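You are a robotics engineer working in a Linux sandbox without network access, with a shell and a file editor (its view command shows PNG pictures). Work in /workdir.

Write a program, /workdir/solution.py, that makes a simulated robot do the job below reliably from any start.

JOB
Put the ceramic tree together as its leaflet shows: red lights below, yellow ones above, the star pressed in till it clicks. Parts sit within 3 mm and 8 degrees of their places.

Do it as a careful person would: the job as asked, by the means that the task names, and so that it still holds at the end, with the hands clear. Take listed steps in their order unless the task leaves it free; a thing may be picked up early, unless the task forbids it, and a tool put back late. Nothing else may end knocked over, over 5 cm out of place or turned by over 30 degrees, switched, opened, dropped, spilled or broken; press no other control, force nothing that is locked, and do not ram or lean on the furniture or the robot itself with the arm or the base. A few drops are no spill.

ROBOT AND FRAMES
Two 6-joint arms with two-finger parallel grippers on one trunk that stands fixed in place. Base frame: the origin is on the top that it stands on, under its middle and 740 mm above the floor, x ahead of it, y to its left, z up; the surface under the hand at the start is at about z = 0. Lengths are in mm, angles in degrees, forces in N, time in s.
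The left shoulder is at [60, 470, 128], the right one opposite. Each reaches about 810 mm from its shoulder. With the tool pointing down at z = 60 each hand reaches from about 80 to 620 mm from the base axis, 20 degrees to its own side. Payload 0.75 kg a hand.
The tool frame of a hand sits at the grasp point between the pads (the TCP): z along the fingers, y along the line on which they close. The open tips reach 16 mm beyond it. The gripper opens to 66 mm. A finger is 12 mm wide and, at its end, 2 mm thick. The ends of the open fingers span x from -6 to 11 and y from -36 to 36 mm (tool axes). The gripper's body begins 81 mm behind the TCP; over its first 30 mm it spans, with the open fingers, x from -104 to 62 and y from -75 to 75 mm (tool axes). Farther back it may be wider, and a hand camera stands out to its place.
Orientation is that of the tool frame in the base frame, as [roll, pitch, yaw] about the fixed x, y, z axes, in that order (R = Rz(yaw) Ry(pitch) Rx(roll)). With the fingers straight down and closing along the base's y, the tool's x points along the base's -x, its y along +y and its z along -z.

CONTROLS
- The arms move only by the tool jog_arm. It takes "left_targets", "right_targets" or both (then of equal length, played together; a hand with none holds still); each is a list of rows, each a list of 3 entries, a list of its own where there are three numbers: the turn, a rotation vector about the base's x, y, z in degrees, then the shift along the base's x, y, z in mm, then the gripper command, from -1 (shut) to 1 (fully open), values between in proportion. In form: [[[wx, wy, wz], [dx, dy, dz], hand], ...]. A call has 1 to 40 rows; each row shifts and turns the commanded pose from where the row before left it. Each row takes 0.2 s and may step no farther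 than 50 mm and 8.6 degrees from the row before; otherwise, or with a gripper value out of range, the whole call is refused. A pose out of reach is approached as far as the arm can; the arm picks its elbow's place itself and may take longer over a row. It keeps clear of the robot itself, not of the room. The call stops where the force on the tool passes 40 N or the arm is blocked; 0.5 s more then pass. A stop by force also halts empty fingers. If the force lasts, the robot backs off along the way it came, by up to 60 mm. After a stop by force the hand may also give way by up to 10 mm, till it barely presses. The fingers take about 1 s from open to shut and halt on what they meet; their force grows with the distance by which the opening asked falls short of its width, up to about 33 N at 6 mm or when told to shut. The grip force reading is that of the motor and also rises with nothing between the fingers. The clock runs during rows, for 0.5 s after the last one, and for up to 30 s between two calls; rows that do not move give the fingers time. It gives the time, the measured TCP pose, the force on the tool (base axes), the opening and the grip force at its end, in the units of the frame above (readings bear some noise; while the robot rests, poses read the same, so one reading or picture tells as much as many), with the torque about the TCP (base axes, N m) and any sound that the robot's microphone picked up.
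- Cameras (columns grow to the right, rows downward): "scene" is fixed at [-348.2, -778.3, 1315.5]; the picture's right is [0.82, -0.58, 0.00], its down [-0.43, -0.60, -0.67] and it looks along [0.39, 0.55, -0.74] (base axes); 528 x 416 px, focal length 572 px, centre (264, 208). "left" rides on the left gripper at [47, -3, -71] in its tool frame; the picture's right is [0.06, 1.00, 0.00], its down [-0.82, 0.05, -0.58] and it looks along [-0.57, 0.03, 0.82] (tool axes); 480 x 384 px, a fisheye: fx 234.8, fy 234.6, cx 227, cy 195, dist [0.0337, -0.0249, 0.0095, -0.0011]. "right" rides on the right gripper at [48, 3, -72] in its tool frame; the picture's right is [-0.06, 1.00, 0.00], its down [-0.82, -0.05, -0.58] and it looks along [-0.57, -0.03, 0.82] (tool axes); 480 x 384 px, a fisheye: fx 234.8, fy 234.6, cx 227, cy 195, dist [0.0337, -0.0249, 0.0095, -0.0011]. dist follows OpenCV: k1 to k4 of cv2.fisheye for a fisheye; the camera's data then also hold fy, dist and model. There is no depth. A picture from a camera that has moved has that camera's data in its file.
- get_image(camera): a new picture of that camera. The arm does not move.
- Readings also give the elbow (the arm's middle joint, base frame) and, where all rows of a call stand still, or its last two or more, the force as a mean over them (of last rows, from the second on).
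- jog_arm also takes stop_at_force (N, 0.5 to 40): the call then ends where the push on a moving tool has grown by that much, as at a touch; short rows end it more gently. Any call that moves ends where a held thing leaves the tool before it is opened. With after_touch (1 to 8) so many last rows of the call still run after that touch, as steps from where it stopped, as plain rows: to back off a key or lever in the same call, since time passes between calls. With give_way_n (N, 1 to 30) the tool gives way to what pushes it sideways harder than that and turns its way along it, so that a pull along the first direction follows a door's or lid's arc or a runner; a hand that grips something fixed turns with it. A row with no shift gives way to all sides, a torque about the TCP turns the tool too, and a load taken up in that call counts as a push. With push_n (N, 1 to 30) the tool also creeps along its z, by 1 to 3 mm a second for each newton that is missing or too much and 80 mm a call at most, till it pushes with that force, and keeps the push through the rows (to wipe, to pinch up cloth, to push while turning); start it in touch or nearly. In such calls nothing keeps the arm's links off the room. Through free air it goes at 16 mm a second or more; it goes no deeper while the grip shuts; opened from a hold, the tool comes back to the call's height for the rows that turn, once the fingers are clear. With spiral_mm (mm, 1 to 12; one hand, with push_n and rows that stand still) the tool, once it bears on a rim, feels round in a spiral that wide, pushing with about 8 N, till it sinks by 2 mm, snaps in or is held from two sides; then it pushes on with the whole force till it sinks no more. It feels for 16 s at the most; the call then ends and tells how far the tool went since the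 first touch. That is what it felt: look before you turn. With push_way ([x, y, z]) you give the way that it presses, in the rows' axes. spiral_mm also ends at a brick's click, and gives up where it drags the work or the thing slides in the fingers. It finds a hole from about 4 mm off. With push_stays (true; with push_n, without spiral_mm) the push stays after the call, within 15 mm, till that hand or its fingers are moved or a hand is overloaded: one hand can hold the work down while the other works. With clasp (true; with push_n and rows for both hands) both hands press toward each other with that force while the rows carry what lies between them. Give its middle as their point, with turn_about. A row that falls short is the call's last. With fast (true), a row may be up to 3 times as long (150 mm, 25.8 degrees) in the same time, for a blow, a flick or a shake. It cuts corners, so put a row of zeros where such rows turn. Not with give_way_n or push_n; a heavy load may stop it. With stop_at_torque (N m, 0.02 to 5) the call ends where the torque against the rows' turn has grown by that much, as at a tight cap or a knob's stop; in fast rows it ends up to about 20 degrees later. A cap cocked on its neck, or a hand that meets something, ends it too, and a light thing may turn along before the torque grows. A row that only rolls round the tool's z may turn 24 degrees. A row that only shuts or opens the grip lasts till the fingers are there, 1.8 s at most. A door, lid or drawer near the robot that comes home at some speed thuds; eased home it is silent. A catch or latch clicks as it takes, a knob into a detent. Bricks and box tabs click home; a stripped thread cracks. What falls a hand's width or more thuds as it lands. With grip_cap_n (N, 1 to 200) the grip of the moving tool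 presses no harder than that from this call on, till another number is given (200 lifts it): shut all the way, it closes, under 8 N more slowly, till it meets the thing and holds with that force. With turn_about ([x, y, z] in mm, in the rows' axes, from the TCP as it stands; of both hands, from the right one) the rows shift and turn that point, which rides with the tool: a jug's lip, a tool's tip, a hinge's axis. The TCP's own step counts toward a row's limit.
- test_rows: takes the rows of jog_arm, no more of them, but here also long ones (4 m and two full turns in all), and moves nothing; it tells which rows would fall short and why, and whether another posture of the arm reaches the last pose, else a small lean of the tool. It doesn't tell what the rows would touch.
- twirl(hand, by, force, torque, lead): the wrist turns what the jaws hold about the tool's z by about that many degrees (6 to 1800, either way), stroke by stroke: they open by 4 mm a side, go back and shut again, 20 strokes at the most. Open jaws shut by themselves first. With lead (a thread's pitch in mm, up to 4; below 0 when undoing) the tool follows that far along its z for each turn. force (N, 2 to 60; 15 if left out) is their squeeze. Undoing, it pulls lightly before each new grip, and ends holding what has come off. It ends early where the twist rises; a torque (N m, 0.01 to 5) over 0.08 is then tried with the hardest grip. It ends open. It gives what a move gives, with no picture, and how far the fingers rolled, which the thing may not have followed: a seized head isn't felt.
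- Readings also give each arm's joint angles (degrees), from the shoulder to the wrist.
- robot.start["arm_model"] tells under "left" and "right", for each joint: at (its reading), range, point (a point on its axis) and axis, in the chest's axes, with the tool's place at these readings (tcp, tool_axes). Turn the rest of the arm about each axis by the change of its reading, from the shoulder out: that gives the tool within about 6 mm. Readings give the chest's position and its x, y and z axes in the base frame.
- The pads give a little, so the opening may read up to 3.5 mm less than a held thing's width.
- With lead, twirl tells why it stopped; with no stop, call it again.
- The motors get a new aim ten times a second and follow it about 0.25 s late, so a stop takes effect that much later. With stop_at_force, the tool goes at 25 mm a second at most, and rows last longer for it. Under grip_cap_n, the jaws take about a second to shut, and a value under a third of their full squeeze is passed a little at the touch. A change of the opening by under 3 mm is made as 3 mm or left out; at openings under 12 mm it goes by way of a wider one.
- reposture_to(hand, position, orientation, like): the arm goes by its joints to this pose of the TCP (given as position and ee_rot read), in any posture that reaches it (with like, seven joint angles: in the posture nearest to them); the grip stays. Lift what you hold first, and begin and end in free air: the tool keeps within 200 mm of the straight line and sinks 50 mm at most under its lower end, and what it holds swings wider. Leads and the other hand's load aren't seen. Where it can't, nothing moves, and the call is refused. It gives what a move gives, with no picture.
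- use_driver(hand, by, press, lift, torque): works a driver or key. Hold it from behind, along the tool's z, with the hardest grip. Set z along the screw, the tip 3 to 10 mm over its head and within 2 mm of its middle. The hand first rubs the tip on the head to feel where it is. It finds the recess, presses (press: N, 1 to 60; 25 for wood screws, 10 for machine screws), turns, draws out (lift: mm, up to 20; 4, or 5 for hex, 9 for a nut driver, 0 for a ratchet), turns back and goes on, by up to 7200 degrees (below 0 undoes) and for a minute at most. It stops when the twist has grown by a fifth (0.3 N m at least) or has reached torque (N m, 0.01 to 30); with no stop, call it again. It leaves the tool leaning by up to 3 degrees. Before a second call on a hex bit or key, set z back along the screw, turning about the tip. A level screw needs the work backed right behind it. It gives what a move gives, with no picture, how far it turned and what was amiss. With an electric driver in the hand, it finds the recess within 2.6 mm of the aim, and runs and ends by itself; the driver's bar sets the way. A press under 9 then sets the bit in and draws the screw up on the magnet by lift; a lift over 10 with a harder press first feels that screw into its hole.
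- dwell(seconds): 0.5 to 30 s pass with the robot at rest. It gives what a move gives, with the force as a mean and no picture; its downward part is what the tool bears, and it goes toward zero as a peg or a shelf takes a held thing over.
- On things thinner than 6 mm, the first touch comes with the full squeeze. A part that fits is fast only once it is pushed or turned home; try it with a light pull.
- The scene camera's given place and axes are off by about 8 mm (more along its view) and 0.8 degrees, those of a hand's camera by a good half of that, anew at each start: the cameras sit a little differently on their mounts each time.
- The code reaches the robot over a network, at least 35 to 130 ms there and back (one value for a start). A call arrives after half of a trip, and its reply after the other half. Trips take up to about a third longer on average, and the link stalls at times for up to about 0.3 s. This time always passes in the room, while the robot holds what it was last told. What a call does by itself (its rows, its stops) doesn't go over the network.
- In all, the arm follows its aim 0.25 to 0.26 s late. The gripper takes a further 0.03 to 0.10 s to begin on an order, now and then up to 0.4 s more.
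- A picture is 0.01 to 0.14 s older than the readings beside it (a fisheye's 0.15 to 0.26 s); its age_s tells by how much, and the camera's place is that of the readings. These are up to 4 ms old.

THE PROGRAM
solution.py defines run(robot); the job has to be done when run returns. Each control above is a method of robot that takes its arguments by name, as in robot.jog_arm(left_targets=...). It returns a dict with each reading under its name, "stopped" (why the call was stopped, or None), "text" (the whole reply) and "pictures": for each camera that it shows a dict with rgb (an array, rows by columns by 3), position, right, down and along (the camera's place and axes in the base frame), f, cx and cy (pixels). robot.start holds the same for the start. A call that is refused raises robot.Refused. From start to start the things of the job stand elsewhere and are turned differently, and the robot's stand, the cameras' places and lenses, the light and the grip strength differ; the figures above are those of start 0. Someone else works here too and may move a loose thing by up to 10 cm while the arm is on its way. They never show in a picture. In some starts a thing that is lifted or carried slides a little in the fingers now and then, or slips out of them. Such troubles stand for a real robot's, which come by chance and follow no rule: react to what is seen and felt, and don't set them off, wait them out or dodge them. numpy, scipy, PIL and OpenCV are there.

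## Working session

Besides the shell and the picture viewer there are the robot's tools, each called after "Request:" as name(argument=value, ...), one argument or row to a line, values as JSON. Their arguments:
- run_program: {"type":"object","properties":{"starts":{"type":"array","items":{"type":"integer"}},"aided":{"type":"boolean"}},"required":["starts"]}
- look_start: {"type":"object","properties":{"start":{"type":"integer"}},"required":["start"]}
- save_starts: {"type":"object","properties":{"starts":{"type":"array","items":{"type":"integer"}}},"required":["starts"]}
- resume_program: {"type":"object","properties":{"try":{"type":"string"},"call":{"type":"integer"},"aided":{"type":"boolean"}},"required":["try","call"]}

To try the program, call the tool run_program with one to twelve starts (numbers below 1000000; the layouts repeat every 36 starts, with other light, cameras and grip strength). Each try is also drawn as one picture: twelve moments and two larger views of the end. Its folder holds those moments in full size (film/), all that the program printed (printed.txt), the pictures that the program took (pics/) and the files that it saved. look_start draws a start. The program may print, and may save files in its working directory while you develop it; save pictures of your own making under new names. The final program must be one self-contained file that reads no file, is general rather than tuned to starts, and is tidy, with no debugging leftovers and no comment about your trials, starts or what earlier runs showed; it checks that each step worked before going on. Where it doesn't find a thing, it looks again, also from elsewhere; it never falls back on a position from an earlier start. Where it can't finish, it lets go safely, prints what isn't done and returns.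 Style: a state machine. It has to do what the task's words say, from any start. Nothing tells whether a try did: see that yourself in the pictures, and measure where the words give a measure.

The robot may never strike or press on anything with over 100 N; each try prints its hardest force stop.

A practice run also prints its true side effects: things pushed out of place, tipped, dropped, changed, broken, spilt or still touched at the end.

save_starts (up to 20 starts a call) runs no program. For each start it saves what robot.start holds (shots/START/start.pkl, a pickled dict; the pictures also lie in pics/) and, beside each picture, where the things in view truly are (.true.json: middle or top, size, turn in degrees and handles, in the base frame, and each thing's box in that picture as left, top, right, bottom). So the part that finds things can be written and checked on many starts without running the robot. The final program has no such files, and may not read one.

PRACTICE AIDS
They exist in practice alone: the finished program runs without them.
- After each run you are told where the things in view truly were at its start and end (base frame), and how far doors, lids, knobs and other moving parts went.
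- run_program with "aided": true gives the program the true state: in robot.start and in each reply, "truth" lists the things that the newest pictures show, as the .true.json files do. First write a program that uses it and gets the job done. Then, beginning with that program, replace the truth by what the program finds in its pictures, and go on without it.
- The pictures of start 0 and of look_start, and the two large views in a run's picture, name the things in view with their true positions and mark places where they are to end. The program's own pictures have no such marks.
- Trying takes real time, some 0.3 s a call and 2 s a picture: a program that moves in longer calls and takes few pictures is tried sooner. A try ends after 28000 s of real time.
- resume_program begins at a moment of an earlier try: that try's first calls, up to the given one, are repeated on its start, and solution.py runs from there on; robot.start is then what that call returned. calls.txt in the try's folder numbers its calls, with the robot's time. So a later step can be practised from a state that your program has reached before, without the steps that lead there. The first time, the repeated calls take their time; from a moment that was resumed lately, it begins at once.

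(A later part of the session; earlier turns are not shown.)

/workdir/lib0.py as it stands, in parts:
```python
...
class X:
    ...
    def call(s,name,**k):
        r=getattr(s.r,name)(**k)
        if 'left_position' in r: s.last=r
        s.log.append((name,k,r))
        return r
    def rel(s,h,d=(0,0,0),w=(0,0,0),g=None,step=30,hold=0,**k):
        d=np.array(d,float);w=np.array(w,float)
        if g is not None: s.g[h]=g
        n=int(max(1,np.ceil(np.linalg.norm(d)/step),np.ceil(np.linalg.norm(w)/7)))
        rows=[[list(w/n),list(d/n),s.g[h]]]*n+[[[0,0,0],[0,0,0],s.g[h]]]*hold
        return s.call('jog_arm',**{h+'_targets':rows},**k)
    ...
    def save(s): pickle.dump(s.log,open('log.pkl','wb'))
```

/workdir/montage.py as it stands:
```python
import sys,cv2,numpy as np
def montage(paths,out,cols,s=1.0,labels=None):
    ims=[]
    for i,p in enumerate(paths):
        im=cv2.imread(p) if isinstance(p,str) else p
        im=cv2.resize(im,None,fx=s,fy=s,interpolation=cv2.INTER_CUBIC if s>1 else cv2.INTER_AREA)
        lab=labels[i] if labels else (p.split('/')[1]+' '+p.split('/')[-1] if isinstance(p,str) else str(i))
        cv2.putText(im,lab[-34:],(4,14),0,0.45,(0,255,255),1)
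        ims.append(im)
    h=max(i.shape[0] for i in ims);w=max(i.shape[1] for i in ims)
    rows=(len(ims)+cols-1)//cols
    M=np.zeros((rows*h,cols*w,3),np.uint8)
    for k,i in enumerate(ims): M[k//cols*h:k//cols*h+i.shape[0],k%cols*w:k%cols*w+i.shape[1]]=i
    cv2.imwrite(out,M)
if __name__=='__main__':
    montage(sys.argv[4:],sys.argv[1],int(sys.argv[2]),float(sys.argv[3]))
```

```bash
cd /workdir; ls runs/004_start0 runs/004_start0/pics; head -40 runs/004_start0/printed.txt; cat runs/004_start0/calls.txt | cut -c1-200 | head; python3 - <<'E'
import glob,cv2
from montage import montage
ps=sorted(glob.glob('runs/004_start0/pics/*left.png'))
ims=[cv2.rotate(cv2.imread(p),cv2.ROTATE_180) for p in ps]
print(ps)
montage(ims[-10:-4],'tmp/a.png',3,1.4,labels=ps[-10:-4])
E
```

```text
runs/004_start0:
calls.txt
film
film.png
log.pkl
pics
printed.txt
solution.py

runs/004_start0/pics:
000_left.json
000_left.png
000_right.json
000_right.png
000_scene.json
000_scene.png
002_left.json
002_left.png
004_left.json
004_left.png
007_left.json
007_left.png
010_left.json
010_left.png
012_left.json
012_left.png
016_left.json
016_left.png
018_left.json
018_left.png
024_left.json
024_left.png
029_left.json
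029_left.png
034_left.json
034_left.png
039_left.json
039_left.png
042_right.json
042_right.png
go left [400 130 250] -> [397.9 131.2 248.9] rot err [ 0.2  0.5 -0.5] None [-3.0, 3.5, -2.0] []
clock: 1.8
left_position: [397.9, 131.2, 248.9]
left_ee_rot: [179.8, 29.5, 179.4]
left_wrist_force: [-3.0, 3.5, -2.0]
left_moment: [0.06, 0.09, 0.06]
left_opening: 66.1
left_finger_force: 0.0
left_joint angles: [54.7, 10.8, 0.0, 77.0, -24.4, 75.4, 56.8]
left_elbow: [125.9, 376.0, 410.8]
right_position: [339.3, -95.3, 219.1]
right_ee_rot: [-179.1, -0.7, -179.7]
right_wrist_force: [-2.9, -3.4, -2.7]
right_moment: [0.11, -0.1, -0.02]
right_opening: 66.1
right_finger_force: 0.1
right_joint angles: [53.3, 23.4, 0.0, 59.1, 0.0, 98.6, 53.0]
right_elbow: [164.0, -331.2, 380.0]
left joints allow a turn about the tool's z of: [230.0, -110.0]
chest position: [-0.1, -0.2, 127.6]
chest axes: [[1.0, 0.0, 0.0], [0.0, 1.0, 0.0], [0.0, 0.0, 1.0]]
dict_keys(['stopped', 'text', 'clock', 'left_position', 'left_ee_rot', 'left_wrist_force', 'left_moment', 'left_opening', 'left_finger_force', 'left_joint angles', 'left_elbow', 'right_position', 'right_ee_rot', 'right_wrist_force', 'right_moment', 'right_opening', 'right_finger_force', 'right_joint angles', 'right_elbow', "left joints allow a turn about the tool's z of", 'chest position', 'chest axes', 'truth', 'pictures'])
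taken
dict_keys(['stopped', 'text', 'taken', 'truth', 'pictures'])
go left [520 230 200] -> [519.3 232.  198.9] rot err [-0.2 -0.1  0.5] None [-3.3, 2.4, -0.8] []
go left [500 230 110] -> [502.8 228.8 114.7] rot err [-0.3 -0.6 -0.2] None [0.8, -0.8, 2.7] []
go left [480 230 200] -> [478.3 229.  184.2] rot err [ 1.   1.  -0.1] None [0.2, -0.2, -2.7] []
go left [520 110 200] -> [520.2 111.2 210.9] rot err [-0.5 -0.3 -0.3] None [-5.7, 5.5, -3.2] []
go left [500 110 110] -> [501.3 110.7 105.2] rot err [ 0.5 -0.   0. ] None [3.9, -5.6, 0.2] []
go left [480 110 200] -> [482.  108.4 188.7] rot err [0.9 0.4 0.2] None [-0.1, -1.6, -2.3] []
go left [520 -10 200] -> [503.5  36.7 208.1] rot err [-0.6 -0.7  0. ] None [-3.0, 3.3, -0.4] []
go left [500 -10 110] -> [498.   -8.6 109.5] rot err [-0.3 -0.  -0. ] None [-3.2, 3.9, -0.3] []
go left [480 -10 200] -> [498.   -8.4 106.9] rot err [ 0.   0.3 -0. ] None [0.9, 0.4, 0.1] []
go left [400 200 200] -> [401.7 197.7 201.8] rot err [-0.1 -0.2  0.6] None [5.7, -4.4, 0.5] []
go left [267 178 200] -> [268.5 179.  205. ] rot err [ 0.1 -0.1  0. ] None [2.8, -4.5, 2.3] []
go left [267 178 110] -> [264.9 180.1 118. ] rot err [-0.8 -0.7  0.1] None [1.0, -1.0, 1.8] []
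go left [267 178 200] -> [265.  179.6 186.1] rot err [ 1.2  0.7 -0. ] None [0.6, -1.2, -2.4] []
go left [236 376 200] -> [239.3 372.7 211.2] rot err [-1.1 -0.4  0.1] None [2.2, -1.4, 1.7] []
go left [236 376 130] -> [232.3 377.9 132.9] rot err [-0.5 -0.3 -0. ] None [0.8, 0.4, 2.9] []
go left [236 376 200] -> [235.3 377.5 192.3] rot err [ 0.4  0.8 -0. ] None [0.9, 0.1, -2.0] []
1 1.8 s jog_arm
2 1.9 s get_image
3 3.8 s jog_arm
4 3.9 s get_image
5 5.4 s jog_arm
6 5.5 s get_image
7 6.8 s jog_arm
8 8.4 s jog_arm
9 8.6 s get_image
10 10.0 s jog_arm
['runs/004_start0/pics/000_left.png', 'runs/004_start0/pics/002_left.png', 'runs/004_start0/pics/004_left.png', 'runs/004_start0/pics/007_left.png', 'runs/004_start0/pics/010_left.png', 'runs/004_start0/pics/012_left.png', 'runs/004_start0/pics/016_left.png', 'runs/004_start0/pics/018_left.png', 'runs/004_start0/pics/024_left.png', 'runs/004_start0/pics/029_left.png', 'runs/004_start0/pics/034_left.png', 'runs/004_start0/pics/039_left.png']
```

View /workdir/tmp/a.png

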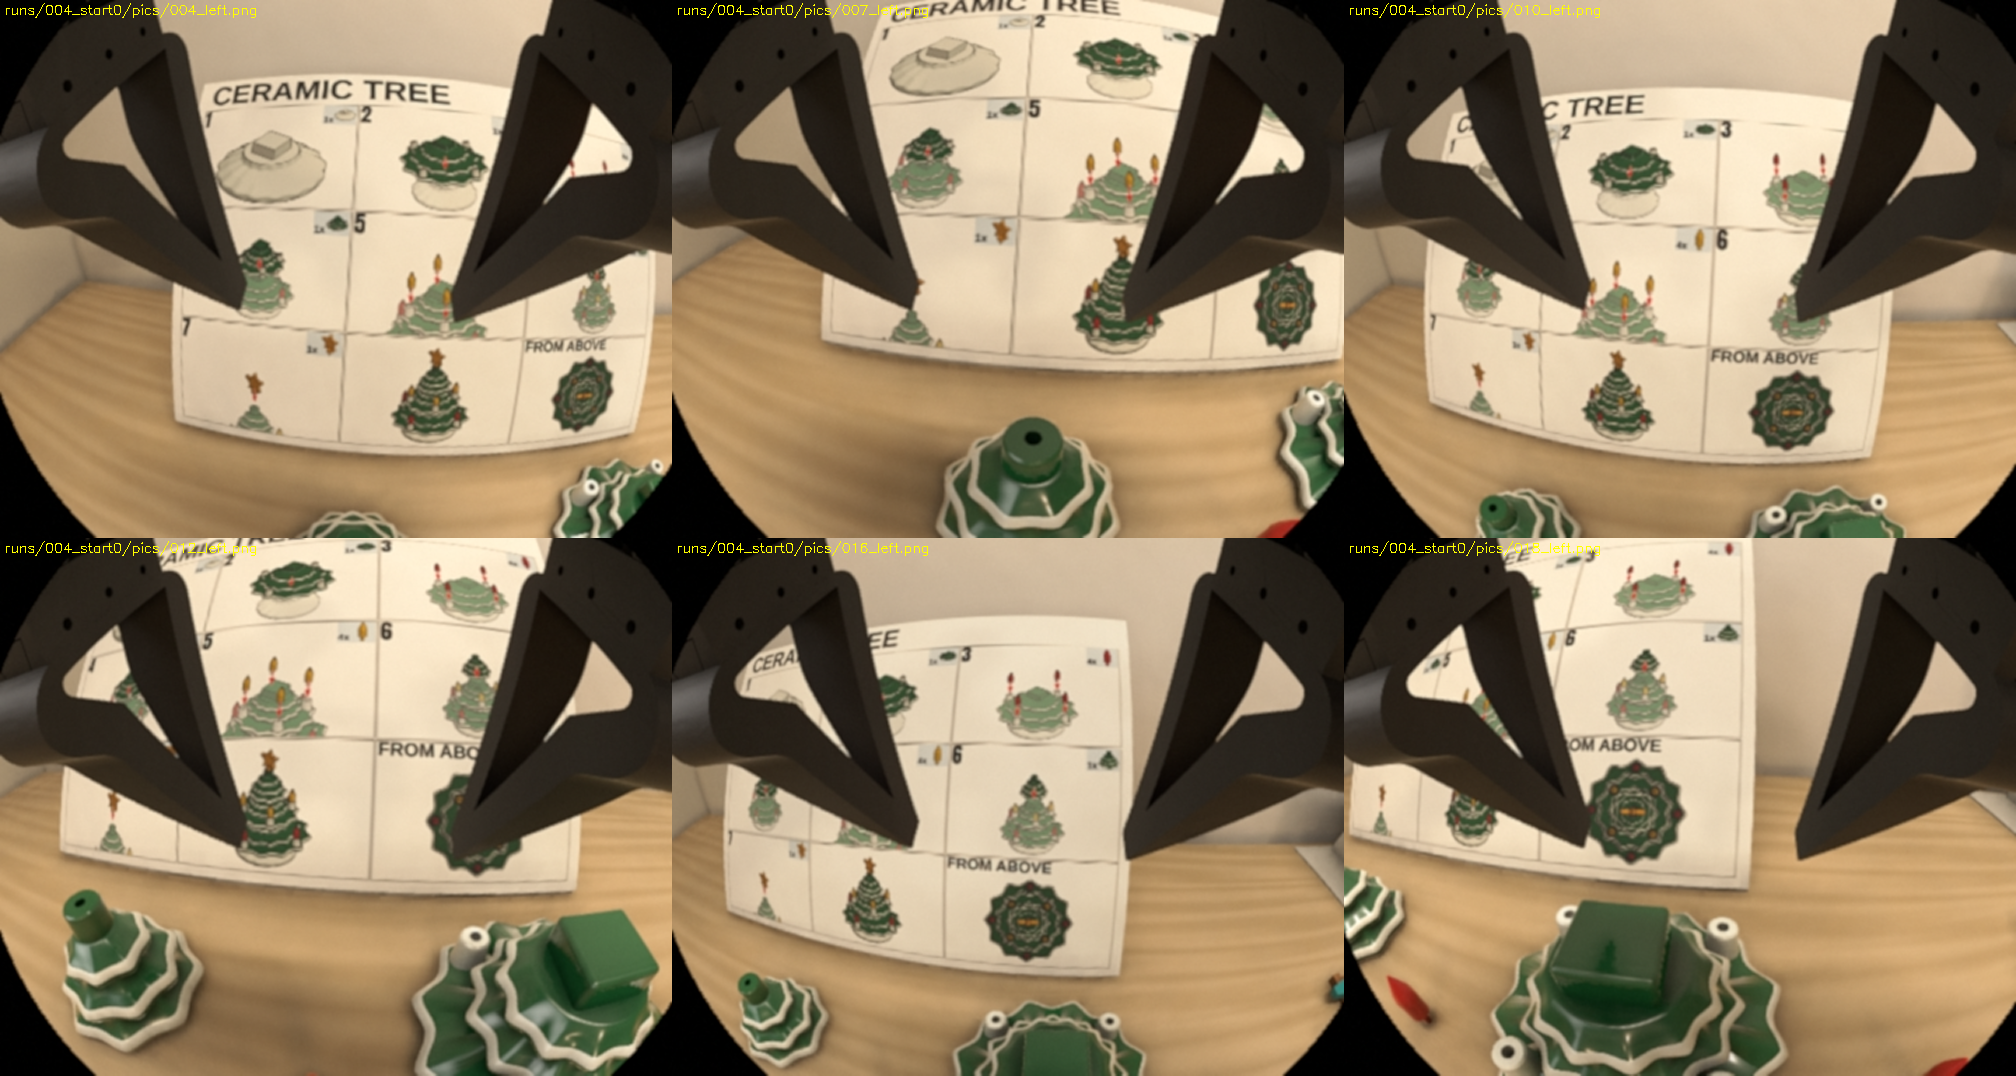

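```bash
cd /workdir; python3 - <<'E'
import glob,cv2
from montage import montage
P='runs/004_start0/pics/'
rd=lambda n:cv2.rotate(cv2.imread(P+n+'.png'),cv2.ROTATE_180)
montage([rd('018_left')[130:250,150:270],rd('007_left')[150:270,260:380],rd('016_left')[130:250,200:320]],'tmp/a.png',3,5.5)
montage([rd(n) for n in ('024_left','029_left','034_left','039_left','042_right')],'tmp/b.png',3,1.4)
E
```

```text
(no output)
```

View /workdir/tmp/a.png

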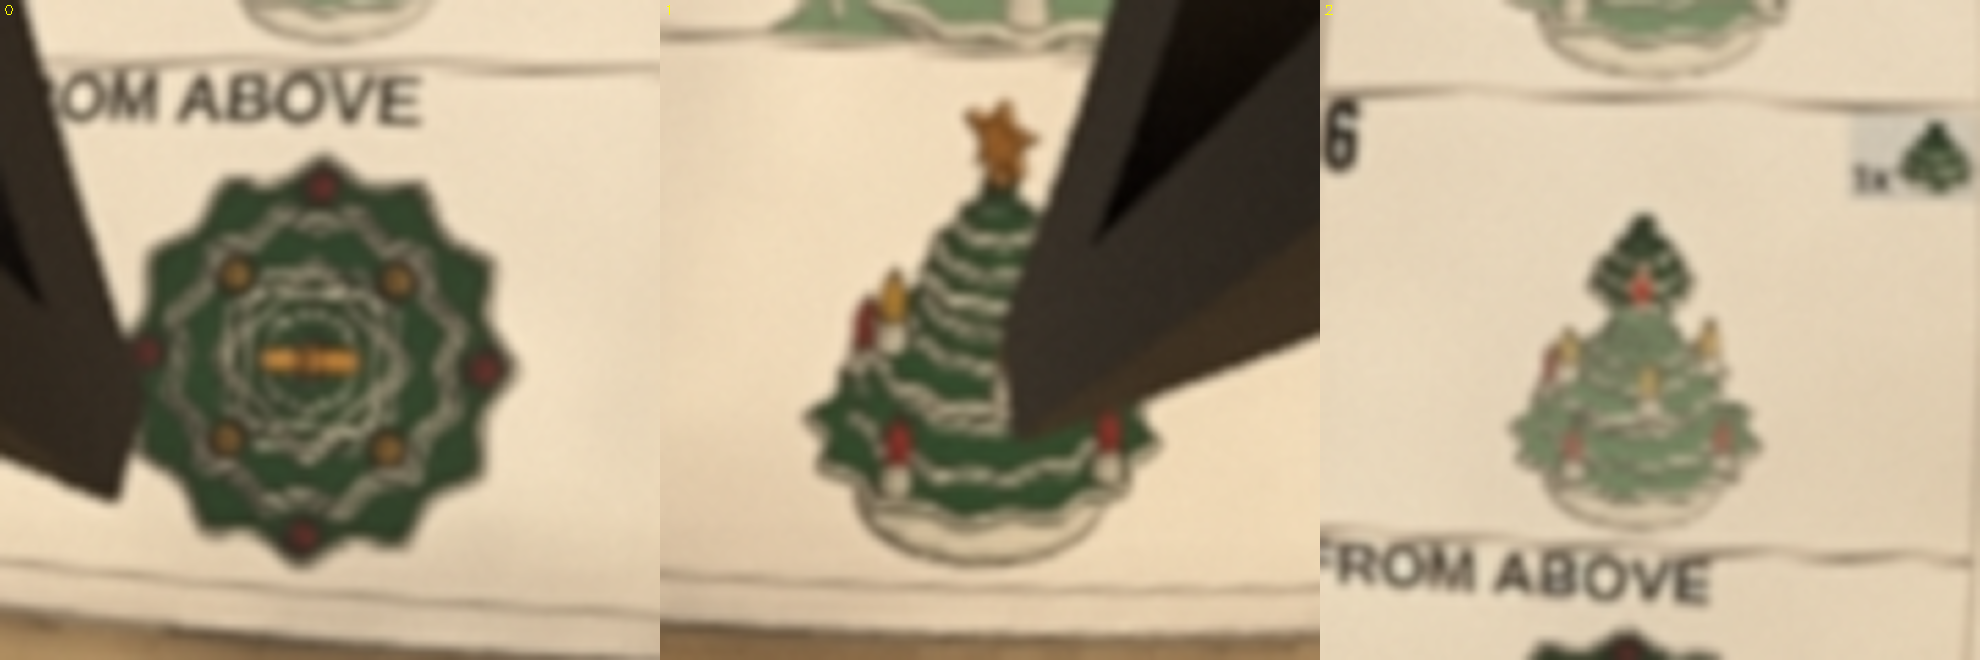

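View /workdir/tmp/b.png

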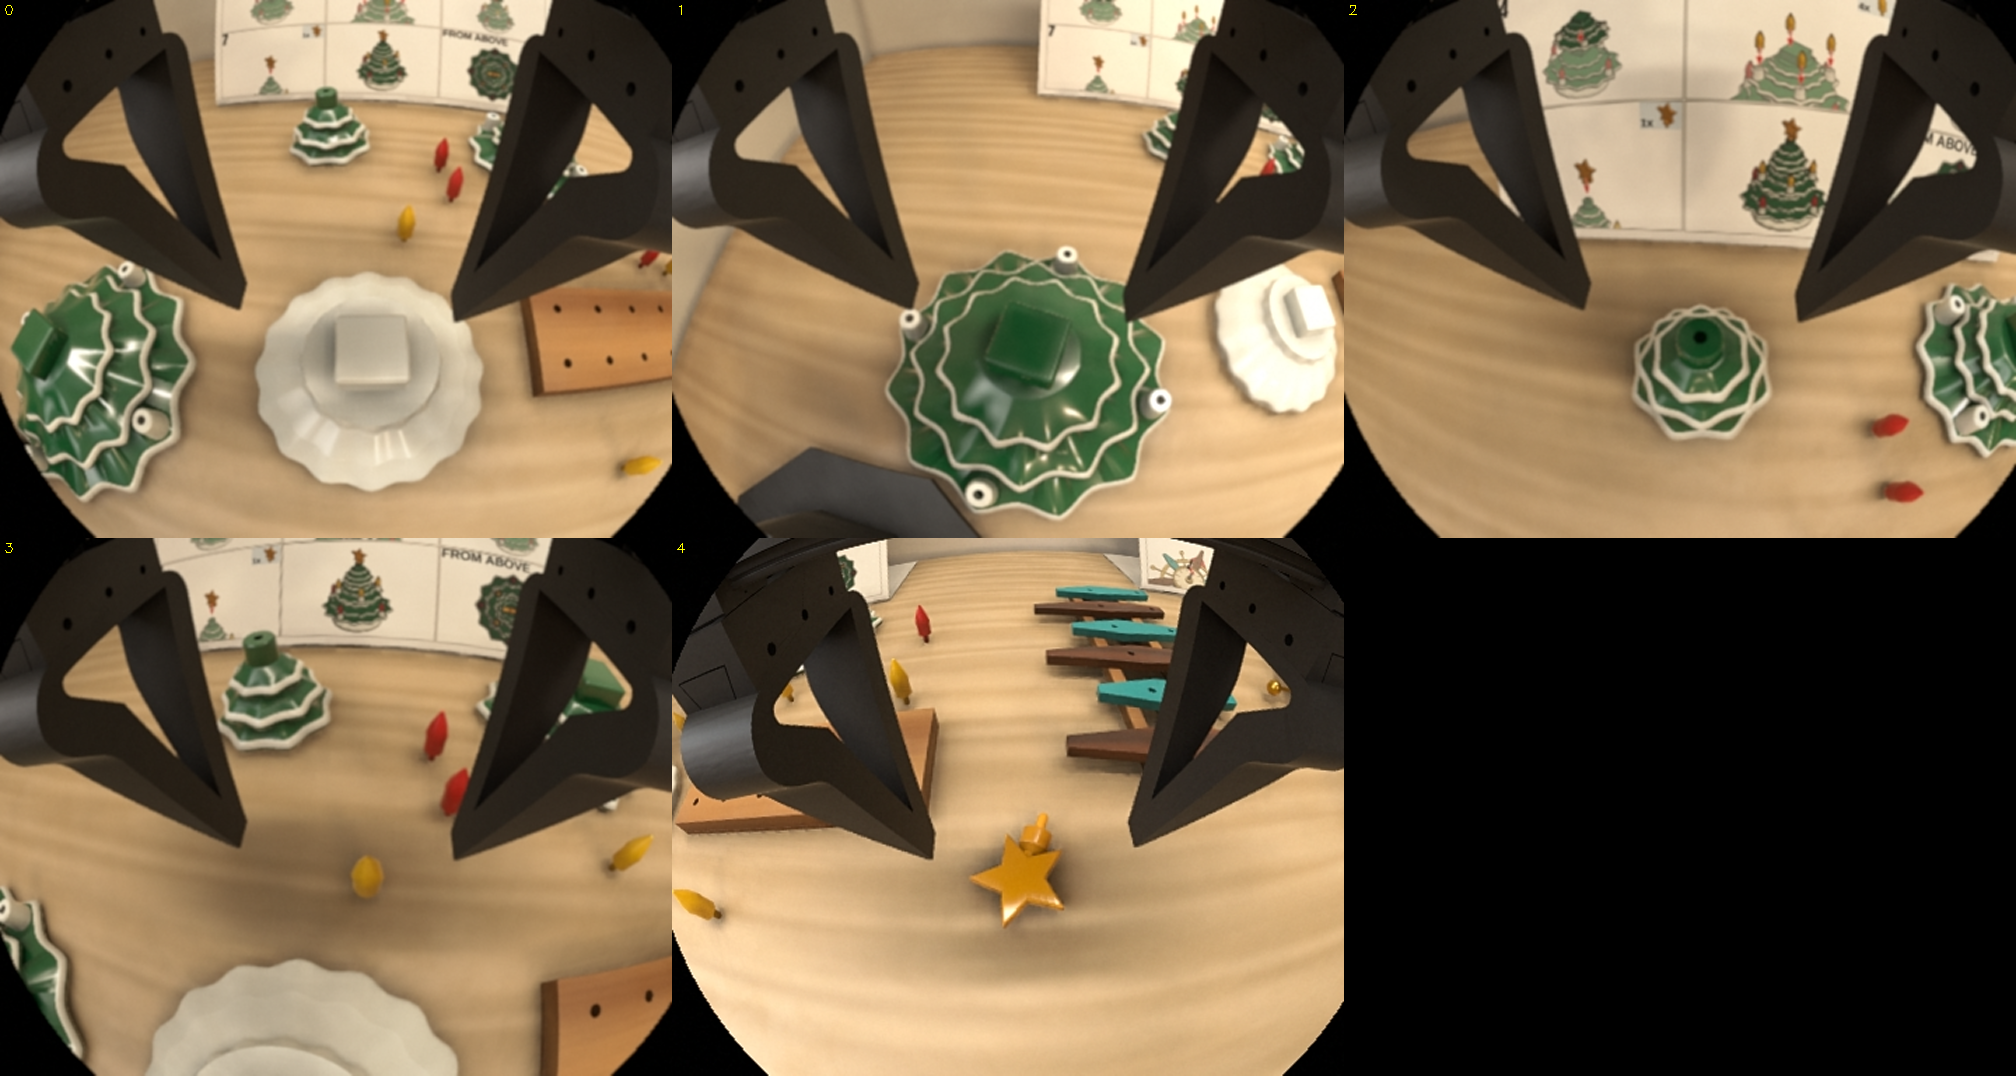

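```bash
cd /workdir; cat lib0.py > solution.py; cat >> solution.py <<'E'
def run(robot):
    x=X(robot)
    x.rel('right',(0,-200,0))
    for tgt in ((0,0,-60),(-50,-200,0)):
        x.rel('left',tgt)
        for ax in range(3):
            e=np.eye(3)[ax]
            st=2 if ax==2 else 1
            for sg,n in ((1,12),(-1,24),(1,12)):
                for i in range(n): x.rel('left',e*sg*st)
        x.call('dwell',seconds=2); x.call('dwell',seconds=5)
        for ax in range(3):
            e=np.eye(3)[ax]
            for sg,n in ((1,5),(-1,10),(1,5)):
                for i in range(n): x.rel('left',w=e*sg*.5)
    x.save()
E
```

```text
(no output)
```

Request:
run_program(
  starts=[0],
)

```text
start 0: the program ran to its end; ended at 373 s after 415 calls; force stops 0; side effects: none; picture: runs/005_start0/film.png
truly, at the start (base frame, mm): tree base middle [267.0, 178.0, 26.0], turned -175.0 degrees; large tree tier middle [236.0, 376.0, 33.0], turned 165.0 degrees; red peg light middle [445.0, -100.0, 19.0], turned -40.0 degrees; red peg light middle [415.0, 118.0, 19.0], turned 44.0 degrees; red peg light middle [453.0, 125.0, 19.0], turned -145.0 degrees; red peg light middle [360.0, -64.0, 19.0], turned 163.0 degrees; medium tree tier middle [487.0, 23.0, 31.0], turned -89.0 degrees; yellow peg light middle [198.0, 6.0, 19.0], turned 15.0 degrees; yellow peg light middle [369.0, 158.0, 19.0], turned 91.0 degrees; yellow peg light middle [354.0, -98.0, 19.0], turned -176.0 degrees; yellow peg light middle [384.0, 18.0, 19.0], turned 27.0 degrees; small tree tier middle [487.0, 228.0, 30.0], turned 27.0 degrees; star middle [223.0, -173.0, 6.0], turned -113.0 degrees; peg block middle [290.0, -25.0, 8.0], turned -90.0 degrees; long brown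 ray middle [379.0, -266.0, 14.0], turned 90.0 degrees; long brown ray middle [286.0, -266.0, 14.0], turned 88.0 degrees
truly, at the end (base frame, mm): tree base middle [267.0, 178.0, 26.0], turned -175.0 degrees; large tree tier middle [236.0, 376.0, 33.0], turned 165.0 degrees; red peg light middle [445.0, -100.0, 19.0], turned -40.0 degrees; red peg light middle [415.0, 118.0, 19.0], turned 44.0 degrees; red peg light middle [453.0, 125.0, 19.0], turned -145.0 degrees; red peg light middle [360.0, -64.0, 19.0], turned 163.0 degrees; medium tree tier middle [487.0, 23.0, 31.0], turned -89.0 degrees; yellow peg light middle [198.0, 6.0, 19.0], turned 15.0 degrees; yellow peg light middle [369.0, 158.0, 19.0], turned 91.0 degrees; yellow peg light middle [354.0, -98.0, 19.0], turned -176.0 degrees; yellow peg light middle [384.0, 18.0, 19.0], turned 27.0 degrees; small tree tier middle [487.0, 228.0, 30.0], turned 27.0 degrees; star middle [223.0, -173.0, 6.0], turned -113.0 degrees; peg block middle [290.0, -25.0, 8.0], turned -90.0 degrees; short teal ray middle [332.0, -280.0, 14.0], turned 88.0 degrees; long brown ray middle [379.0, -266.0, 14.0], turned 90.0 degrees
```

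```bash
cd /workdir; cat > kin.py <<'E'
import numpy as np
from scipy.spatial.transform import Rotation as Rot
def rz(a): c,s=np.cos(a),np.sin(a); return np.array([[c,-s,0],[s,c,0],[0,0,1.]])
def ry(a): c,s=np.cos(a),np.sin(a); return np.array([[c,0,s],[0,1.,0],[-s,0,c]])
def rx(a): c,s=np.cos(a),np.sin(a); return np.array([[1.,0,0],[0,c,-s],[0,s,c]])
P0=dict(L1=300.,O=60.,L2=300.,L3=200.,Z=127.6)
def fk(h,q,P=P0):
    sg=1 if h=='left' else -1
    a=np.radians(q)
    R=rz(-sg*a[0])@ry(a[1])
    p=np.array([60,470.*sg,P['Z']])+R@[P['O'],0,P['L1']]
    R=R@ry(a[2]); p=p+R@[0,0,P['L2']]
    R=R@rz(-sg*a[3])@ry(a[4])@rz(-sg*a[5])
    return p+R@[0,0,P['L3']],R
def q6(r,h): q=r[h+'_joint angles']; return np.array([q[0],q[1],q[3],q[4],q[5],q[6]])
def rd(r,h): return np.array(r[h+'_position']),Rot.from_euler('xyz',r[h+'_ee_rot'],degrees=True).as_matrix()
E
python3 - <<'E'
import pickle,numpy as np
from kin import *
np.set_printoptions(precision=2,suppress=True,linewidth=200)
L=pickle.load(open('runs/004_start0/log.pkl','rb'))
for n,k,r in L:
    if n!='jog_arm': continue
    h='left' if 'left_targets' in k else 'right'
    p,R=fk(h,q6(r,h)); p1,R1=rd(r,h)
    print(h,q6(r,h),p1-p,Rot.from_matrix(R1@R.T).as_rotvec(degrees=True))
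E
```

```text
left [ 54.7  10.8  77.  -24.4  75.4  56.8] [-0.14  0.28  0.53] [ 0.   -0.07  0.06]
left [ 33.6  14.5  81.5 -18.8  59.7  40.1] [-0.3   0.55  0.36] [-0.02 -0.05  0.08]
left [ 35.1  15.9  96.4 -24.3  44.4  49. ] [-0.42 -0.08  1.07] [ 0.   -0.04  0.02]
left [ 37.2   9.6  91.  -21.1  57.9  44.7] [-0.48  0.3   0.91] [-0.09 -0.02  0.06]
left [ 44.8  31.5  52.6 -21.2  73.9  46.5] [-0.25  0.51  0.52] [0.09 0.09 0.1 ]
left [ 46.6  31.2  73.3 -26.   57.1  57.2] [-0.09  0.32  0.51] [-0.01 -0.07 -0.  ]
left [ 48.4  26.6  64.9 -23.8  70.3  52.8] [-0.49 -0.19  1.56] [-0.16 -0.07  0.02]
left [ 51.6  52.2  15.2 -23.2  91.8  46.7] [-0.59  0.22  0.79] [ 0.01 -0.05  0.06]
left [ 54.7  61.8  15.5 -24.   84.5  53.2] [-0.28  0.27  0.26] [-0.01 -0.    0.04]
left [ 54.7  63.6  12.5 -23.9  86.   52.5] [-0.09  0.46  1.3 ] [-0.01  0.01  0.08]
left [38.5 15.2 75.   0.  89.7 39. ] [-0.23 -0.32  1.47] [-0.04 -0.12  0.1 ]
left [54.5 -0.1 94.5 -0.1 85.6 54.4] [-0.02  0.73  0.31] [ 0.04 -0.02  0.11]
left [ 54.8   2.2 108.9  -0.1  67.9  54.9] [ 0.09 -0.12  0.89] [-0.04 -0.05  0.03]
left [54.8  0.7 97.3 -0.1 83.5 54.8] [-0.21 -0.1   0.94] [-0.08 -0.08  0.  ]
left [ 27.7 -30.2 121.4   0.8  88.   27.8] [ 0.26 -0.15  0.38] [-0.02 -0.07 -0.03]
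left [ 27.8 -29.  135.8   0.3  72.8  27.6] [-0.28  0.02  0.53] [-0.06 -0.08  0.11]
left [ 27.9 -29.8 124.8   0.   86.   27.8] [0.01 0.31 0.67] [-0.07 -0.08  0.1 ]
left [29.6 28.1 55.1 -0.2 96.9 29.5] [-0.14  0.    0.5 ] [ 0.08 -0.09 -0.02]
left [29.7 28.6 71.3 -0.2 80.  29.5] [-0.05  0.25  0.6 ] [ 0.08 -0.02  0.04]
left [29.5 28.3 56.4  0.2 96.1 29.3] [-0.09 -0.03  0.67] [-0.02 -0.1   0.02]
left [45.  16.3 73.   0.2 90.8 44.8] [0.06 0.52 0.53] [ 0.07 -0.01  0.1 ]
left [45.2 19.8 93.5  0.  65.5 45.5] [-0.29  0.25  1.08] [-0.04 -0.06  0.09]
left [45.3 17.1 75.6 -0.4 88.9 45.5] [-0.43  0.02  0.95] [-0.02 -0.04  0.  ]
right [ 61.5   4.7 117.9  -0.1  57.6  61.4] [-0.28 -0.61  0.65] [ 0.02 -0.02  0.05]
```

```bash
cd /workdir; cat >> kin.py <<'E'
def ik(h,p,R,q0,P=P0):
    q=np.array(q0,float)
    for _ in range(30):
        p1,R1=fk(h,q,P)
        e=np.r_[p-p1,Rot.from_matrix(R@R1.T).as_rotvec()*200]
        if np.abs(e).max()<1e-4: break
        J=jac(h,q,P); J[3:]*=200
        d=np.linalg.lstsq(J,e,rcond=1e-6)[0]
        q+=d*min(1,15/np.abs(d).max())
    return q
def jac(h,q,P=P0):
    p,R=fk(h,q,P); J=np.zeros((6,6))
    for i in range(6):
        d=np.zeros(6); d[i]=1e-4
        p1,R1=fk(h,q+d,P); J[:3,i]=(p1-p)/1e-4; J[3:,i]=Rot.from_matrix(R1@R.T).as_rotvec()/1e-4
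    return J
E
python3 - <<'E'
import pickle,numpy as np
from kin import *
import matplotlib
E
python3 - <<'E'
import pickle,numpy as np
from kin import *
np.set_printoptions(precision=2,suppress=True,linewidth=200)
P0['Z']=128.3
L=pickle.load(open('runs/005_start0/log.pkl','rb'))
s=pickle.load(open('shots/0/start.pkl','rb'))
pc,Rc=rd(s,'left'); qc=q6(s,'left')
for i,(n,k,r) in enumerate(L[:215]):
    for w,d,g in k.get('left_targets',[]):
        pc=pc+d; Rc=Rot.from_rotvec(w,degrees=True).as_matrix()@Rc
    qc=ik('left',pc,Rc,qc)
    p,R=rd(r,'left'); qm=ik('left',p,R,qc)
    if i%2==0 or n=='dwell': print(i,n[:3],pc,p,'dq',qm-qc,r['left_wrist_force'])
E
```

```text
0 jog [364.8 201.2 220.3] [364.9 201.  220.4] dq [ 0.01  0.04 -0.08  0.    0.03  0.01] [-2.3, 0.9, -2.1]
2 jog [365.8 201.2 160.3] [364.5 200.9 163.9] dq [ 0.17 -0.5  -0.01 -0.05  0.15  0.09] [0.5, -0.4, 2.8]
4 jog [367.8 201.2 160.3] [365.  201.4 161.9] dq [ 0.23 -0.57  0.48  0.01 -0.05  0.23] [-1.9, 1.7, 0.5]
6 jog [369.8 201.2 160.3] [366.3 202.5 160.6] dq [ 0.22 -0.63  0.82 -0.07 -0.12  0.23] [-3.5, 3.1, -0.4]
8 jog [371.8 201.2 160.3] [368.9 202.  161.1] dq [ 0.21 -0.59  0.67 -0.06 -0.16  0.12] [-4.9, 4.2, -1.8]
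10 jog [373.8 201.2 160.3] [371.1 201.5 160.2] dq [ 0.24 -0.47  0.68 -0.06 -0.29  0.25] [-4.6, 2.6, -2.0]
12 jog [375.8 201.2 160.3] [373.  201.8 160.6] dq [ 0.22 -0.54  0.7  -0.06 -0.24  0.23] [-3.0, 3.6, -1.8]
14 jog [375.8 201.2 160.3] [373.7 201.4 160.1] dq [ 0.17 -0.32  0.49  0.   -0.17  0.17] [-3.6, 4.0, -2.3]
16 jog [373.8 201.2 160.3] [373.8 201.3 160.2] dq [-0.01 -0.01  0.03 -0.   -0.02 -0.01] [1.0, -0.4, 1.7]
18 jog [371.8 201.2 160.3] [373.4 201.5 159.6] dq [-0.17  0.31 -0.3  -0.01  0.13 -0.17] [3.0, -1.9, 1.9]
20 jog [369.8 201.2 160.3] [371.6 201.6 157.9] dq [-0.19  0.57 -0.33 -0.04  0.18 -0.19] [4.3, -2.3, 0.0]
22 jog [367.8 201.2 160.3] [368.5 201.6 156.1] dq [-0.08  0.75 -0.22 -0.06  0.32 -0.08] [4.8, -3.9, 0.7]
24 jog [365.8 201.2 160.3] [366.7 201.4 156.5] dq [-0.07  0.79 -0.35 -0.06  0.41 -0.07] [4.6, -4.3, 0.4]
26 jog [363.8 201.2 160.3] [364.6 201.7 155.4] dq [-0.07  0.73 -0.05 -0.13  0.09 -0.05] [4.2, -4.1, 0.8]
28 jog [361.8 201.2 160.3] [363.1 201.6 156.5] dq [-0.14  0.73 -0.26 -0.05  0.24 -0.14] [5.5, -3.7, 0.7]
30 jog [359.8 201.2 160.3] [360.  201.1 156.5] dq [ 0.05  0.68 -0.19 -0.12  0.28  0.06] [4.9, -3.5, 0.8]
32 jog [357.8 201.2 160.3] [358.5 201.1 156.9] dq [-0.04  0.69 -0.28 -0.04  0.3  -0.04] [5.7, -4.4, 0.6]
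34 jog [355.8 201.2 160.3] [356.9 201.4 156.4] dq [-0.07  0.77 -0.29 -0.11  0.29  0.04] [4.9, -3.4, 1.2]
36 jog [353.8 201.2 160.3] [355.6 202.1 156.3] dq [-0.21  0.78 -0.28 -0.12  0.27 -0.2 ] [4.5, -5.1, 0.6]
38 jog [353.8 201.2 160.3] [354.9 201.6 156.4] dq [-0.09  0.75 -0.25 -0.11  0.28 -0.08] [5.0, -3.9, 1.3]
40 jog [355.8 201.2 160.3] [354.9 201.7 156.5] dq [ 0.09  0.45  0.13 -0.11  0.19  0.1 ] [0.4, -0.9, -1.8]
42 jog [357.8 201.2 160.3] [355.3 201.2 157.4] dq [ 0.29  0.08  0.47 -0.09 -0.05  0.3 ] [-1.9, 1.4, -2.2]
44 jog [359.8 201.2 160.3] [358.2 201.7 159.4] dq [ 0.17 -0.17  0.41 -0.15 -0.11  0.2 ] [-3.9, 2.6, -2.4]
46 jog [361.8 201.2 160.3] [359.9 201.1 161.3] dq [ 0.22 -0.34  0.27 -0.06 -0.01  0.23] [-3.5, 3.1, -2.0]
48 jog [363.8 201.2 160.3] [361.  201.6 161.2] dq [ 0.25 -0.52  0.55 -0.06 -0.1   0.26] [-3.4, 3.7, -2.4]
50 jog [364.8 202.2 160.3] [362.5 202.1 160.9] dq [ 0.29 -0.43  0.48 -0.13 -0.2   0.31] [-3.4, 2.8, -0.6]
52 jog [364.8 204.2 160.3] [363.7 203.2 161. ] dq [ 0.24 -0.11  0.01 -0.06  0.02  0.15] [0.9, -0.5, 1.3]
54 jog [364.8 206.2 160.3] [364.2 203.9 160.7] dq [ 0.37  0.18 -0.32 -0.14  0.13  0.29] [1.3, -1.8, 0.5]
56 jog [364.8 208.2 160.3] [364.6 206.4 159.6] dq [ 0.25  0.35 -0.34 -0.08  0.2   0.27] [3.4, -2.9, 0.4]
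58 jog [364.8 210.2 160.3] [364.1 208.5 157.4] dq [ 0.31  0.62 -0.28 -0.12  0.29  0.32] [4.1, -3.3, 0.7]
60 jog [364.8 212.2 160.3] [364.6 210.5 157. ] dq [ 0.27  0.8  -0.44 -0.13  0.41  0.28] [4.6, -4.2, 1.0]
62 jog [364.8 212.2 160.3] [364.7 211.8 156.4] dq [ 0.12  0.68 -0.16 -0.14  0.25  0.14] [4.6, -3.5, 0.4]
64 jog [364.8 210.2 160.3] [364.7 211.8 156.5] dq [-0.1   0.43  0.16 -0.14  0.18 -0.08] [1.4, -1.7, -1.0]
66 jog [364.8 208.2 160.3] [364.5 211.3 156.9] dq [-0.25  0.11  0.52 -0.13  0.   -0.13] [-1.4, 0.5, -1.4]
68 jog [364.8 206.2 160.3] [364.2 208.3 159.4] dq [-0.13 -0.18  0.42 -0.09 -0.04 -0.11] [-3.4, 2.9, -1.8]
70 jog [364.8 204.2 160.3] [364.4 206.6 160.5] dq [-0.15 -0.37  0.47 -0.15 -0.11 -0.12] [-3.4, 3.7, -1.8]
72 jog [364.8 202.2 160.3] [364.1 204.8 160.4] dq [-0.14 -0.43  0.58 -0.15 -0.15 -0.12] [-3.7, 3.6, -1.8]
74 jog [364.8 200.2 160.3] [363.8 202.4 160.4] dq [-0.11 -0.47  0.63 -0.07 -0.23 -0.1 ] [-3.7, 4.5, -1.2]
76 jog [364.8 198.2 160.3] [363.9 200.3 160.3] dq [-0.07 -0.49  0.68 -0.13 -0.34 -0.05] [-3.9, 3.5, -1.3]
78 jog [364.8 196.2 160.3] [363.7 198.5 161. ] dq [-0.1  -0.52  0.58 -0.07 -0.14 -0.09] [-4.3, 3.2, -2.0]
80 jog [364.8 194.2 160.3] [363.2 196.6 161.9] dq [-0.07 -0.63  0.57 -0.07 -0.01 -0.06] [-2.6, 3.8, -1.5]
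82 jog [364.8 192.2 160.3] [363.9 195.6 161.6] dq [-0.2  -0.61  0.6  -0.15  0.   -0.17] [-3.3, 2.4, 0.7]
84 jog [364.8 190.2 160.3] [363.8 193.6 161.2] dq [-0.19 -0.61  0.68 -0.15 -0.08 -0.16] [-3.1, 3.6, -1.7]
86 jog [364.8 190.2 160.3] [364.2 192.6 161.2] dq [-0.12 -0.42  0.42 -0.14 -0.   -0.1 ] [-3.9, 2.7, -2.1]
88 jog [364.8 192.2 160.3] [364.2 192.5 161.2] dq [ 0.09 -0.16  0.04 -0.14  0.1   0.12] [-0.7, -1.1, 1.0]
90 jog [364.8 194.2 160.3] [364.3 193.2 160.4] dq [ 0.18  0.1  -0.16 -0.07  0.12  0.2 ] [2.6, -2.6, 1.5]
92 jog [364.8 196.2 160.3] [364.7 194.8 159.8] dq [ 0.23  0.27 -0.28 -0.15  0.14  0.25] [3.0, -2.6, 0.4]
94 jog [364.8 198.2 160.3] [364.3 196.6 158.3] dq [ 0.26  0.52 -0.33 -0.1   0.3   0.27] [3.9, -3.8, 1.3]
96 jog [364.8 200.2 160.3] [364.1 199.1 155.9] dq [ 0.24  0.79 -0.24 -0.12  0.36  0.25] [4.8, -4.5, 1.0]
98 jog [364.8 201.2 162.3] [364.  200.  155.5] dq [ 0.26  0.78  0.25 -0.12 -0.26  0.27] [3.6, -2.6, -1.0]
100 jog [364.8 201.2 166.3] [362.8 201.4 156.6] dq [ 0.24  0.8   0.8  -0.14 -0.4   0.24] [0.9, 0.3, -3.0]
102 jog [364.8 201.2 170.3] [363.  201.5 162.2] dq [ 0.21  0.74  0.56 -0.15 -0.11  0.21] [-0.1, 0.1, -2.3]
104 jog [364.8 201.2 174.3] [363.  201.5 165.4] dq [ 0.21  0.75  0.71 -0.15 -0.26  0.21] [0.5, -1.3, -3.0]
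106 jog [364.8 201.2 178.3] [363.9 201.4 169.7] dq [ 0.14  0.86  0.49 -0.15 -0.15  0.14] [1.6, -1.3, -2.1]
108 jog [364.8 201.2 182.3] [363.6 201.6 173.5] dq [ 0.14  0.78  0.64 -0.15 -0.22  0.14] [-0.1, -0.8, -2.7]
110 jog [364.8 201.2 182.3] [363.7 201.4 176.3] dq [ 0.15  0.75  0.14 -0.15  0.31  0.15] [1.8, -1.1, -1.7]
112 jog [364.8 201.2 178.3] [365.  200.3 176. ] dq [ 0.13  0.62 -0.4  -0.11  0.41  0.14] [4.3, -4.4, 1.0]
114 jog [364.8 201.2 174.3] [364.9 200.4 171.9] dq [ 0.16  0.55 -0.29 -0.18  0.29  0.18] [4.9, -3.7, 0.5]
116 jog [364.8 201.2 170.3] [365.  200.6 169.4] dq [ 0.13  0.41 -0.38 -0.17  0.39  0.14] [3.1, -3.1, 0.9]
118 jog [364.8 201.2 166.3] [364.6 200.7 165.7] dq [ 0.12  0.28 -0.27 -0.09  0.34  0.13] [4.8, -3.5, 0.2]
120 jog [364.8 201.2 162.3] [364.9 200.5 163. ] dq [ 0.14  0.17 -0.37 -0.15  0.33  0.16] [2.9, -1.7, 2.5]
122 jog [364.8 201.2 158.3] [364.1 200.9 159. ] dq [ 0.17  0.   -0.14 -0.15  0.27  0.19] [1.4, -1.9, 1.4]
124 jog [364.8 201.2 154.3] [364.1 200.8 156.3] dq [ 0.17 -0.22 -0.09 -0.13  0.15  0.1 ] [2.2, -2.0, 1.6]
126 jog [364.8 201.2 150.3] [364.4 200.8 154. ] dq [ 0.14 -0.34 -0.25 -0.12  0.3   0.07] [0.1, -0.5, 2.5]
128 jog [364.8 201.2 146.3] [364.4 200.7 151.1] dq [ 0.15 -0.47 -0.29 -0.11  0.32  0.07] [0.3, -1.4, 1.8]
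130 jog [364.8 201.2 142.3] [363.8 201.3 146.5] dq [ 0.14 -0.61  0.02 -0.11  0.15  0.07] [1.1, -1.4, 2.0]
132 jog [364.8 201.2 138.3] [364.  200.9 143. ] dq [ 0.16 -0.65 -0.01 -0.11  0.09  0.08] [0.5, -0.5, 2.6]
134 jog [364.8 201.2 138.3] [364.1 201.  141. ] dq [ 0.14 -0.56  0.25 -0.11 -0.26  0.06] [-1.0, 0.1, 1.1]
136 jog [364.8 201.2 142.3] [362.5 202.5 141.2] dq [ 0.15 -0.34  0.7  -0.15 -0.22  0.18] [-2.6, 2.1, -1.9]
138 jog [364.8 201.2 146.3] [363.1 202.1 144.8] dq [ 0.1  -0.15  0.51 -0.08 -0.15  0.12] [-2.9, 2.5, -1.5]
140 jog [364.8 201.2 150.3] [363.4 202.  147.8] dq [ 0.12 -0.02  0.52 -0.16 -0.23  0.05] [-2.3, 2.8, -2.1]
142 jog [364.8 201.2 154.3] [362.7 202.8 149.8] dq [ 0.08  0.09  0.76 -0.11 -0.22  0.09] [-1.3, 1.3, -2.0]
144 jog [364.8 201.2 158.3] [363.2 202.1 153.8] dq [ 0.11  0.24  0.55 -0.11 -0.16  0.12] [-1.4, 0.8, -2.7]
146 dwe [364.8 201.2 160.3] [363.1 202.3 155.3] dq [ 0.1   0.21  0.69 -0.11 -0.27  0.11] [-1.2, 0.9, -2.4]
147 dwe [364.8 201.2 160.3] [363.6 202.  156.5] dq [ 0.08  0.18  0.49 -0.1  -0.18  0.09] [-0.4, 1.0, -1.1]
148 jog [364.8 201.2 160.3] [363.6 202.1 156.6] dq [-0.12 -0.05  0.79  0.27 -0.58 -0.17] [-0.9, -0.2, -1.8]
150 jog [364.8 201.2 160.3] [363.5 203.2 160.6] dq [-0.12 -0.49  0.62  0.07 -0.2  -0.05] [-3.4, 3.2, -2.7]
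152 jog [364.8 201.2 160.3] [363.3 203.2 161.7] dq [-0.04 -0.65  0.64 -0.06 -0.2   0.14] [-3.8, 3.6, -3.2]
154 jog [364.8 201.2 160.3] [364.5 200.6 161.8] dq [ 0.22 -0.12 -0.12 -0.27  0.09  0.34] [1.6, -2.1, 1.5]
156 jog [364.8 201.2 160.3] [364.  199.9 158.5] dq [ 0.46  0.32 -0.09 -0.51  0.1   0.63] [3.0, -3.9, 1.7]
158 jog [364.8 201.2 160.3] [364.9 199.7 156.5] dq [ 0.37  0.68 -0.21 -0.46  0.06  0.45] [4.8, -3.9, 1.8]
160 jog [364.8 201.2 160.3] [364.3 201.  155.9] dq [ 0.16  0.57  0.07 -0.19  0.06  0.11] [4.9, -3.7, 0.3]
162 jog [364.8 201.2 160.3] [365.  200.6 155.7] dq [ 0.18  0.86 -0.3  -0.29  0.34  0.07] [4.4, -4.0, -0.2]
164 jog [364.8 201.2 160.3] [365.2 201.4 155.9] dq [-0.09  0.33  0.4   0.06 -0.5  -0.19] [3.9, -2.9, 0.2]
166 jog [364.8 201.2 160.3] [363.8 203.  156.3] dq [-0.26 -0.07  0.87  0.34 -0.56 -0.42] [-1.1, 0.4, -2.1]
168 jog [364.8 201.2 160.3] [363.4 204.2 159.5] dq [-0.16 -0.59  0.98 -0.07 -0.46 -0.15] [-4.1, 3.3, -2.6]
170 jog [364.8 201.2 160.3] [362.4 202.7 161.3] dq [ 0.13 -0.66  0.72 -0.13 -0.21  0.14] [-4.0, 3.9, -2.1]
172 jog [364.8 201.2 160.3] [361.8 201.8 161. ] dq [ 0.31 -0.58  0.67 -0.2  -0.18  0.24] [-3.2, 3.9, -2.4]
174 jog [364.8 201.2 160.3] [364.8 200.6 161.5] dq [-0.11  0.01 -0.24  0.35  0.2  -0.25] [2.1, -1.9, 2.5]
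176 jog [364.8 201.2 160.3] [365.9 201.9 156.9] dq [-0.16  0.46  0.02 -0.04 -0.06 -0.16] [4.5, -4.6, 1.8]
178 jog [364.8 201.2 160.3] [365.2 201.4 155.7] dq [-0.1   0.85 -0.27  0.08  0.42 -0.12] [3.5, -3.0, 0.3]
180 jog [364.8 201.2 160.3] [364.7 201.2 155.7] dq [-0.    0.75 -0.14  0.02  0.31  0.09] [5.0, -4.1, 0.8]
182 jog [364.8 201.2 160.3] [365.3 200.5 156.1] dq [ 0.04  0.86 -0.36 -0.04  0.35  0.16] [4.8, -3.8, 0.6]
184 jog [364.8 201.2 160.3] [362.6 201.2 155.7] dq [ 0.33  0.35  0.41 -0.25  0.    0.38] [-0.7, -0.6, -2.4]
186 jog [364.8 201.2 160.3] [362.2 202.3 156.2] dq [ 0.34 -0.19  1.07 -0.44 -0.62  0.43] [-2.1, 1.8, -2.1]
188 jog [364.8 201.2 160.3] [363.1 202.2 160. ] dq [ 0.09 -0.4   0.62 -0.07 -0.29 -0.5 ] [-1.4, 1.3, -0.5]
190 jog [364.8 201.2 160.3] [363.2 202.1 160.1] dq [ 0.12 -0.43  0.63 -0.14 -0.35 -0.15] [-3.0, 2.7, -1.6]
192 jog [364.8 201.2 160.3] [363.3 202.  160.3] dq [ 0.12 -0.41  0.56 -0.14 -0.3  -0.15] [-1.5, 1.7, -0.4]
194 jog [364.8 201.2 160.3] [363.3 201.9 160.5] dq [ 0.13 -0.4   0.52 -0.13 -0.26  0.55] [-0.8, 1.4, -1.3]
196 jog [364.8 201.2 160.3] [363.4 201.8 160.6] dq [ 0.13 -0.38  0.47 -0.13 -0.24  0.45] [-0.9, 0.4, -1.9]
198 jog [364.8 201.2 160.3] [363.5 201.8 160.7] dq [ 0.08 -0.41  0.49 -0.05 -0.3   0.39] [-0.9, 1.6, -0.2]
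200 jog [364.8 201.2 160.3] [363.5 201.7 160.8] dq [ 0.09 -0.41  0.46 -0.05 -0.27  0.2 ] [0.5, -0.2, -0.2]
202 jog [364.8 201.2 160.3] [363.6 201.7 160.9] dq [ 0.08 -0.4   0.43 -0.04 -0.25  0.39] [-1.5, 1.8, -0.7]
204 jog [364.8 201.2 160.3] [363.6 201.7 160.9] dq [ 0.09 -0.39  0.43 -0.06 -0.25 -0.3 ] [-0.9, 2.0, -1.5]
206 jog [364.8 201.2 160.3] [363.7 201.7 161. ] dq [ 0.08 -0.38  0.39 -0.06 -0.23 -0.01] [-1.9, 0.9, 0.5]
208 jog [314.8   1.2 160.3] [315.7   1.6 158.9] dq [ 0.08  0.05  0.18 -0.51 -0.16 -0.39] [-4.7, 7.5, -3.0]
210 jog [316.8   1.2 160.3] [315.9   1.3 159.1] dq [ 0.27 -0.17  0.53 -0.5  -0.3  -0.11] [-1.9, 4.5, -1.0]
212 jog [318.8   1.2 160.3] [316.8   0.6 159.9] dq [ 0.4  -0.1   0.26 -0.5  -0.09  0.03] [-4.7, 9.0, -3.4]
214 jog [320.8   1.2 160.3] [319.3   0.4 159.4] dq [ 0.4  -0.04  0.25 -0.59 -0.19  0.11] [-4.8, 6.7, -3.1]Traceback (most recent call last):
  File "<stdin>", line 3, in <module>
ModuleNotFoundError: No module named 'matplotlib'
```

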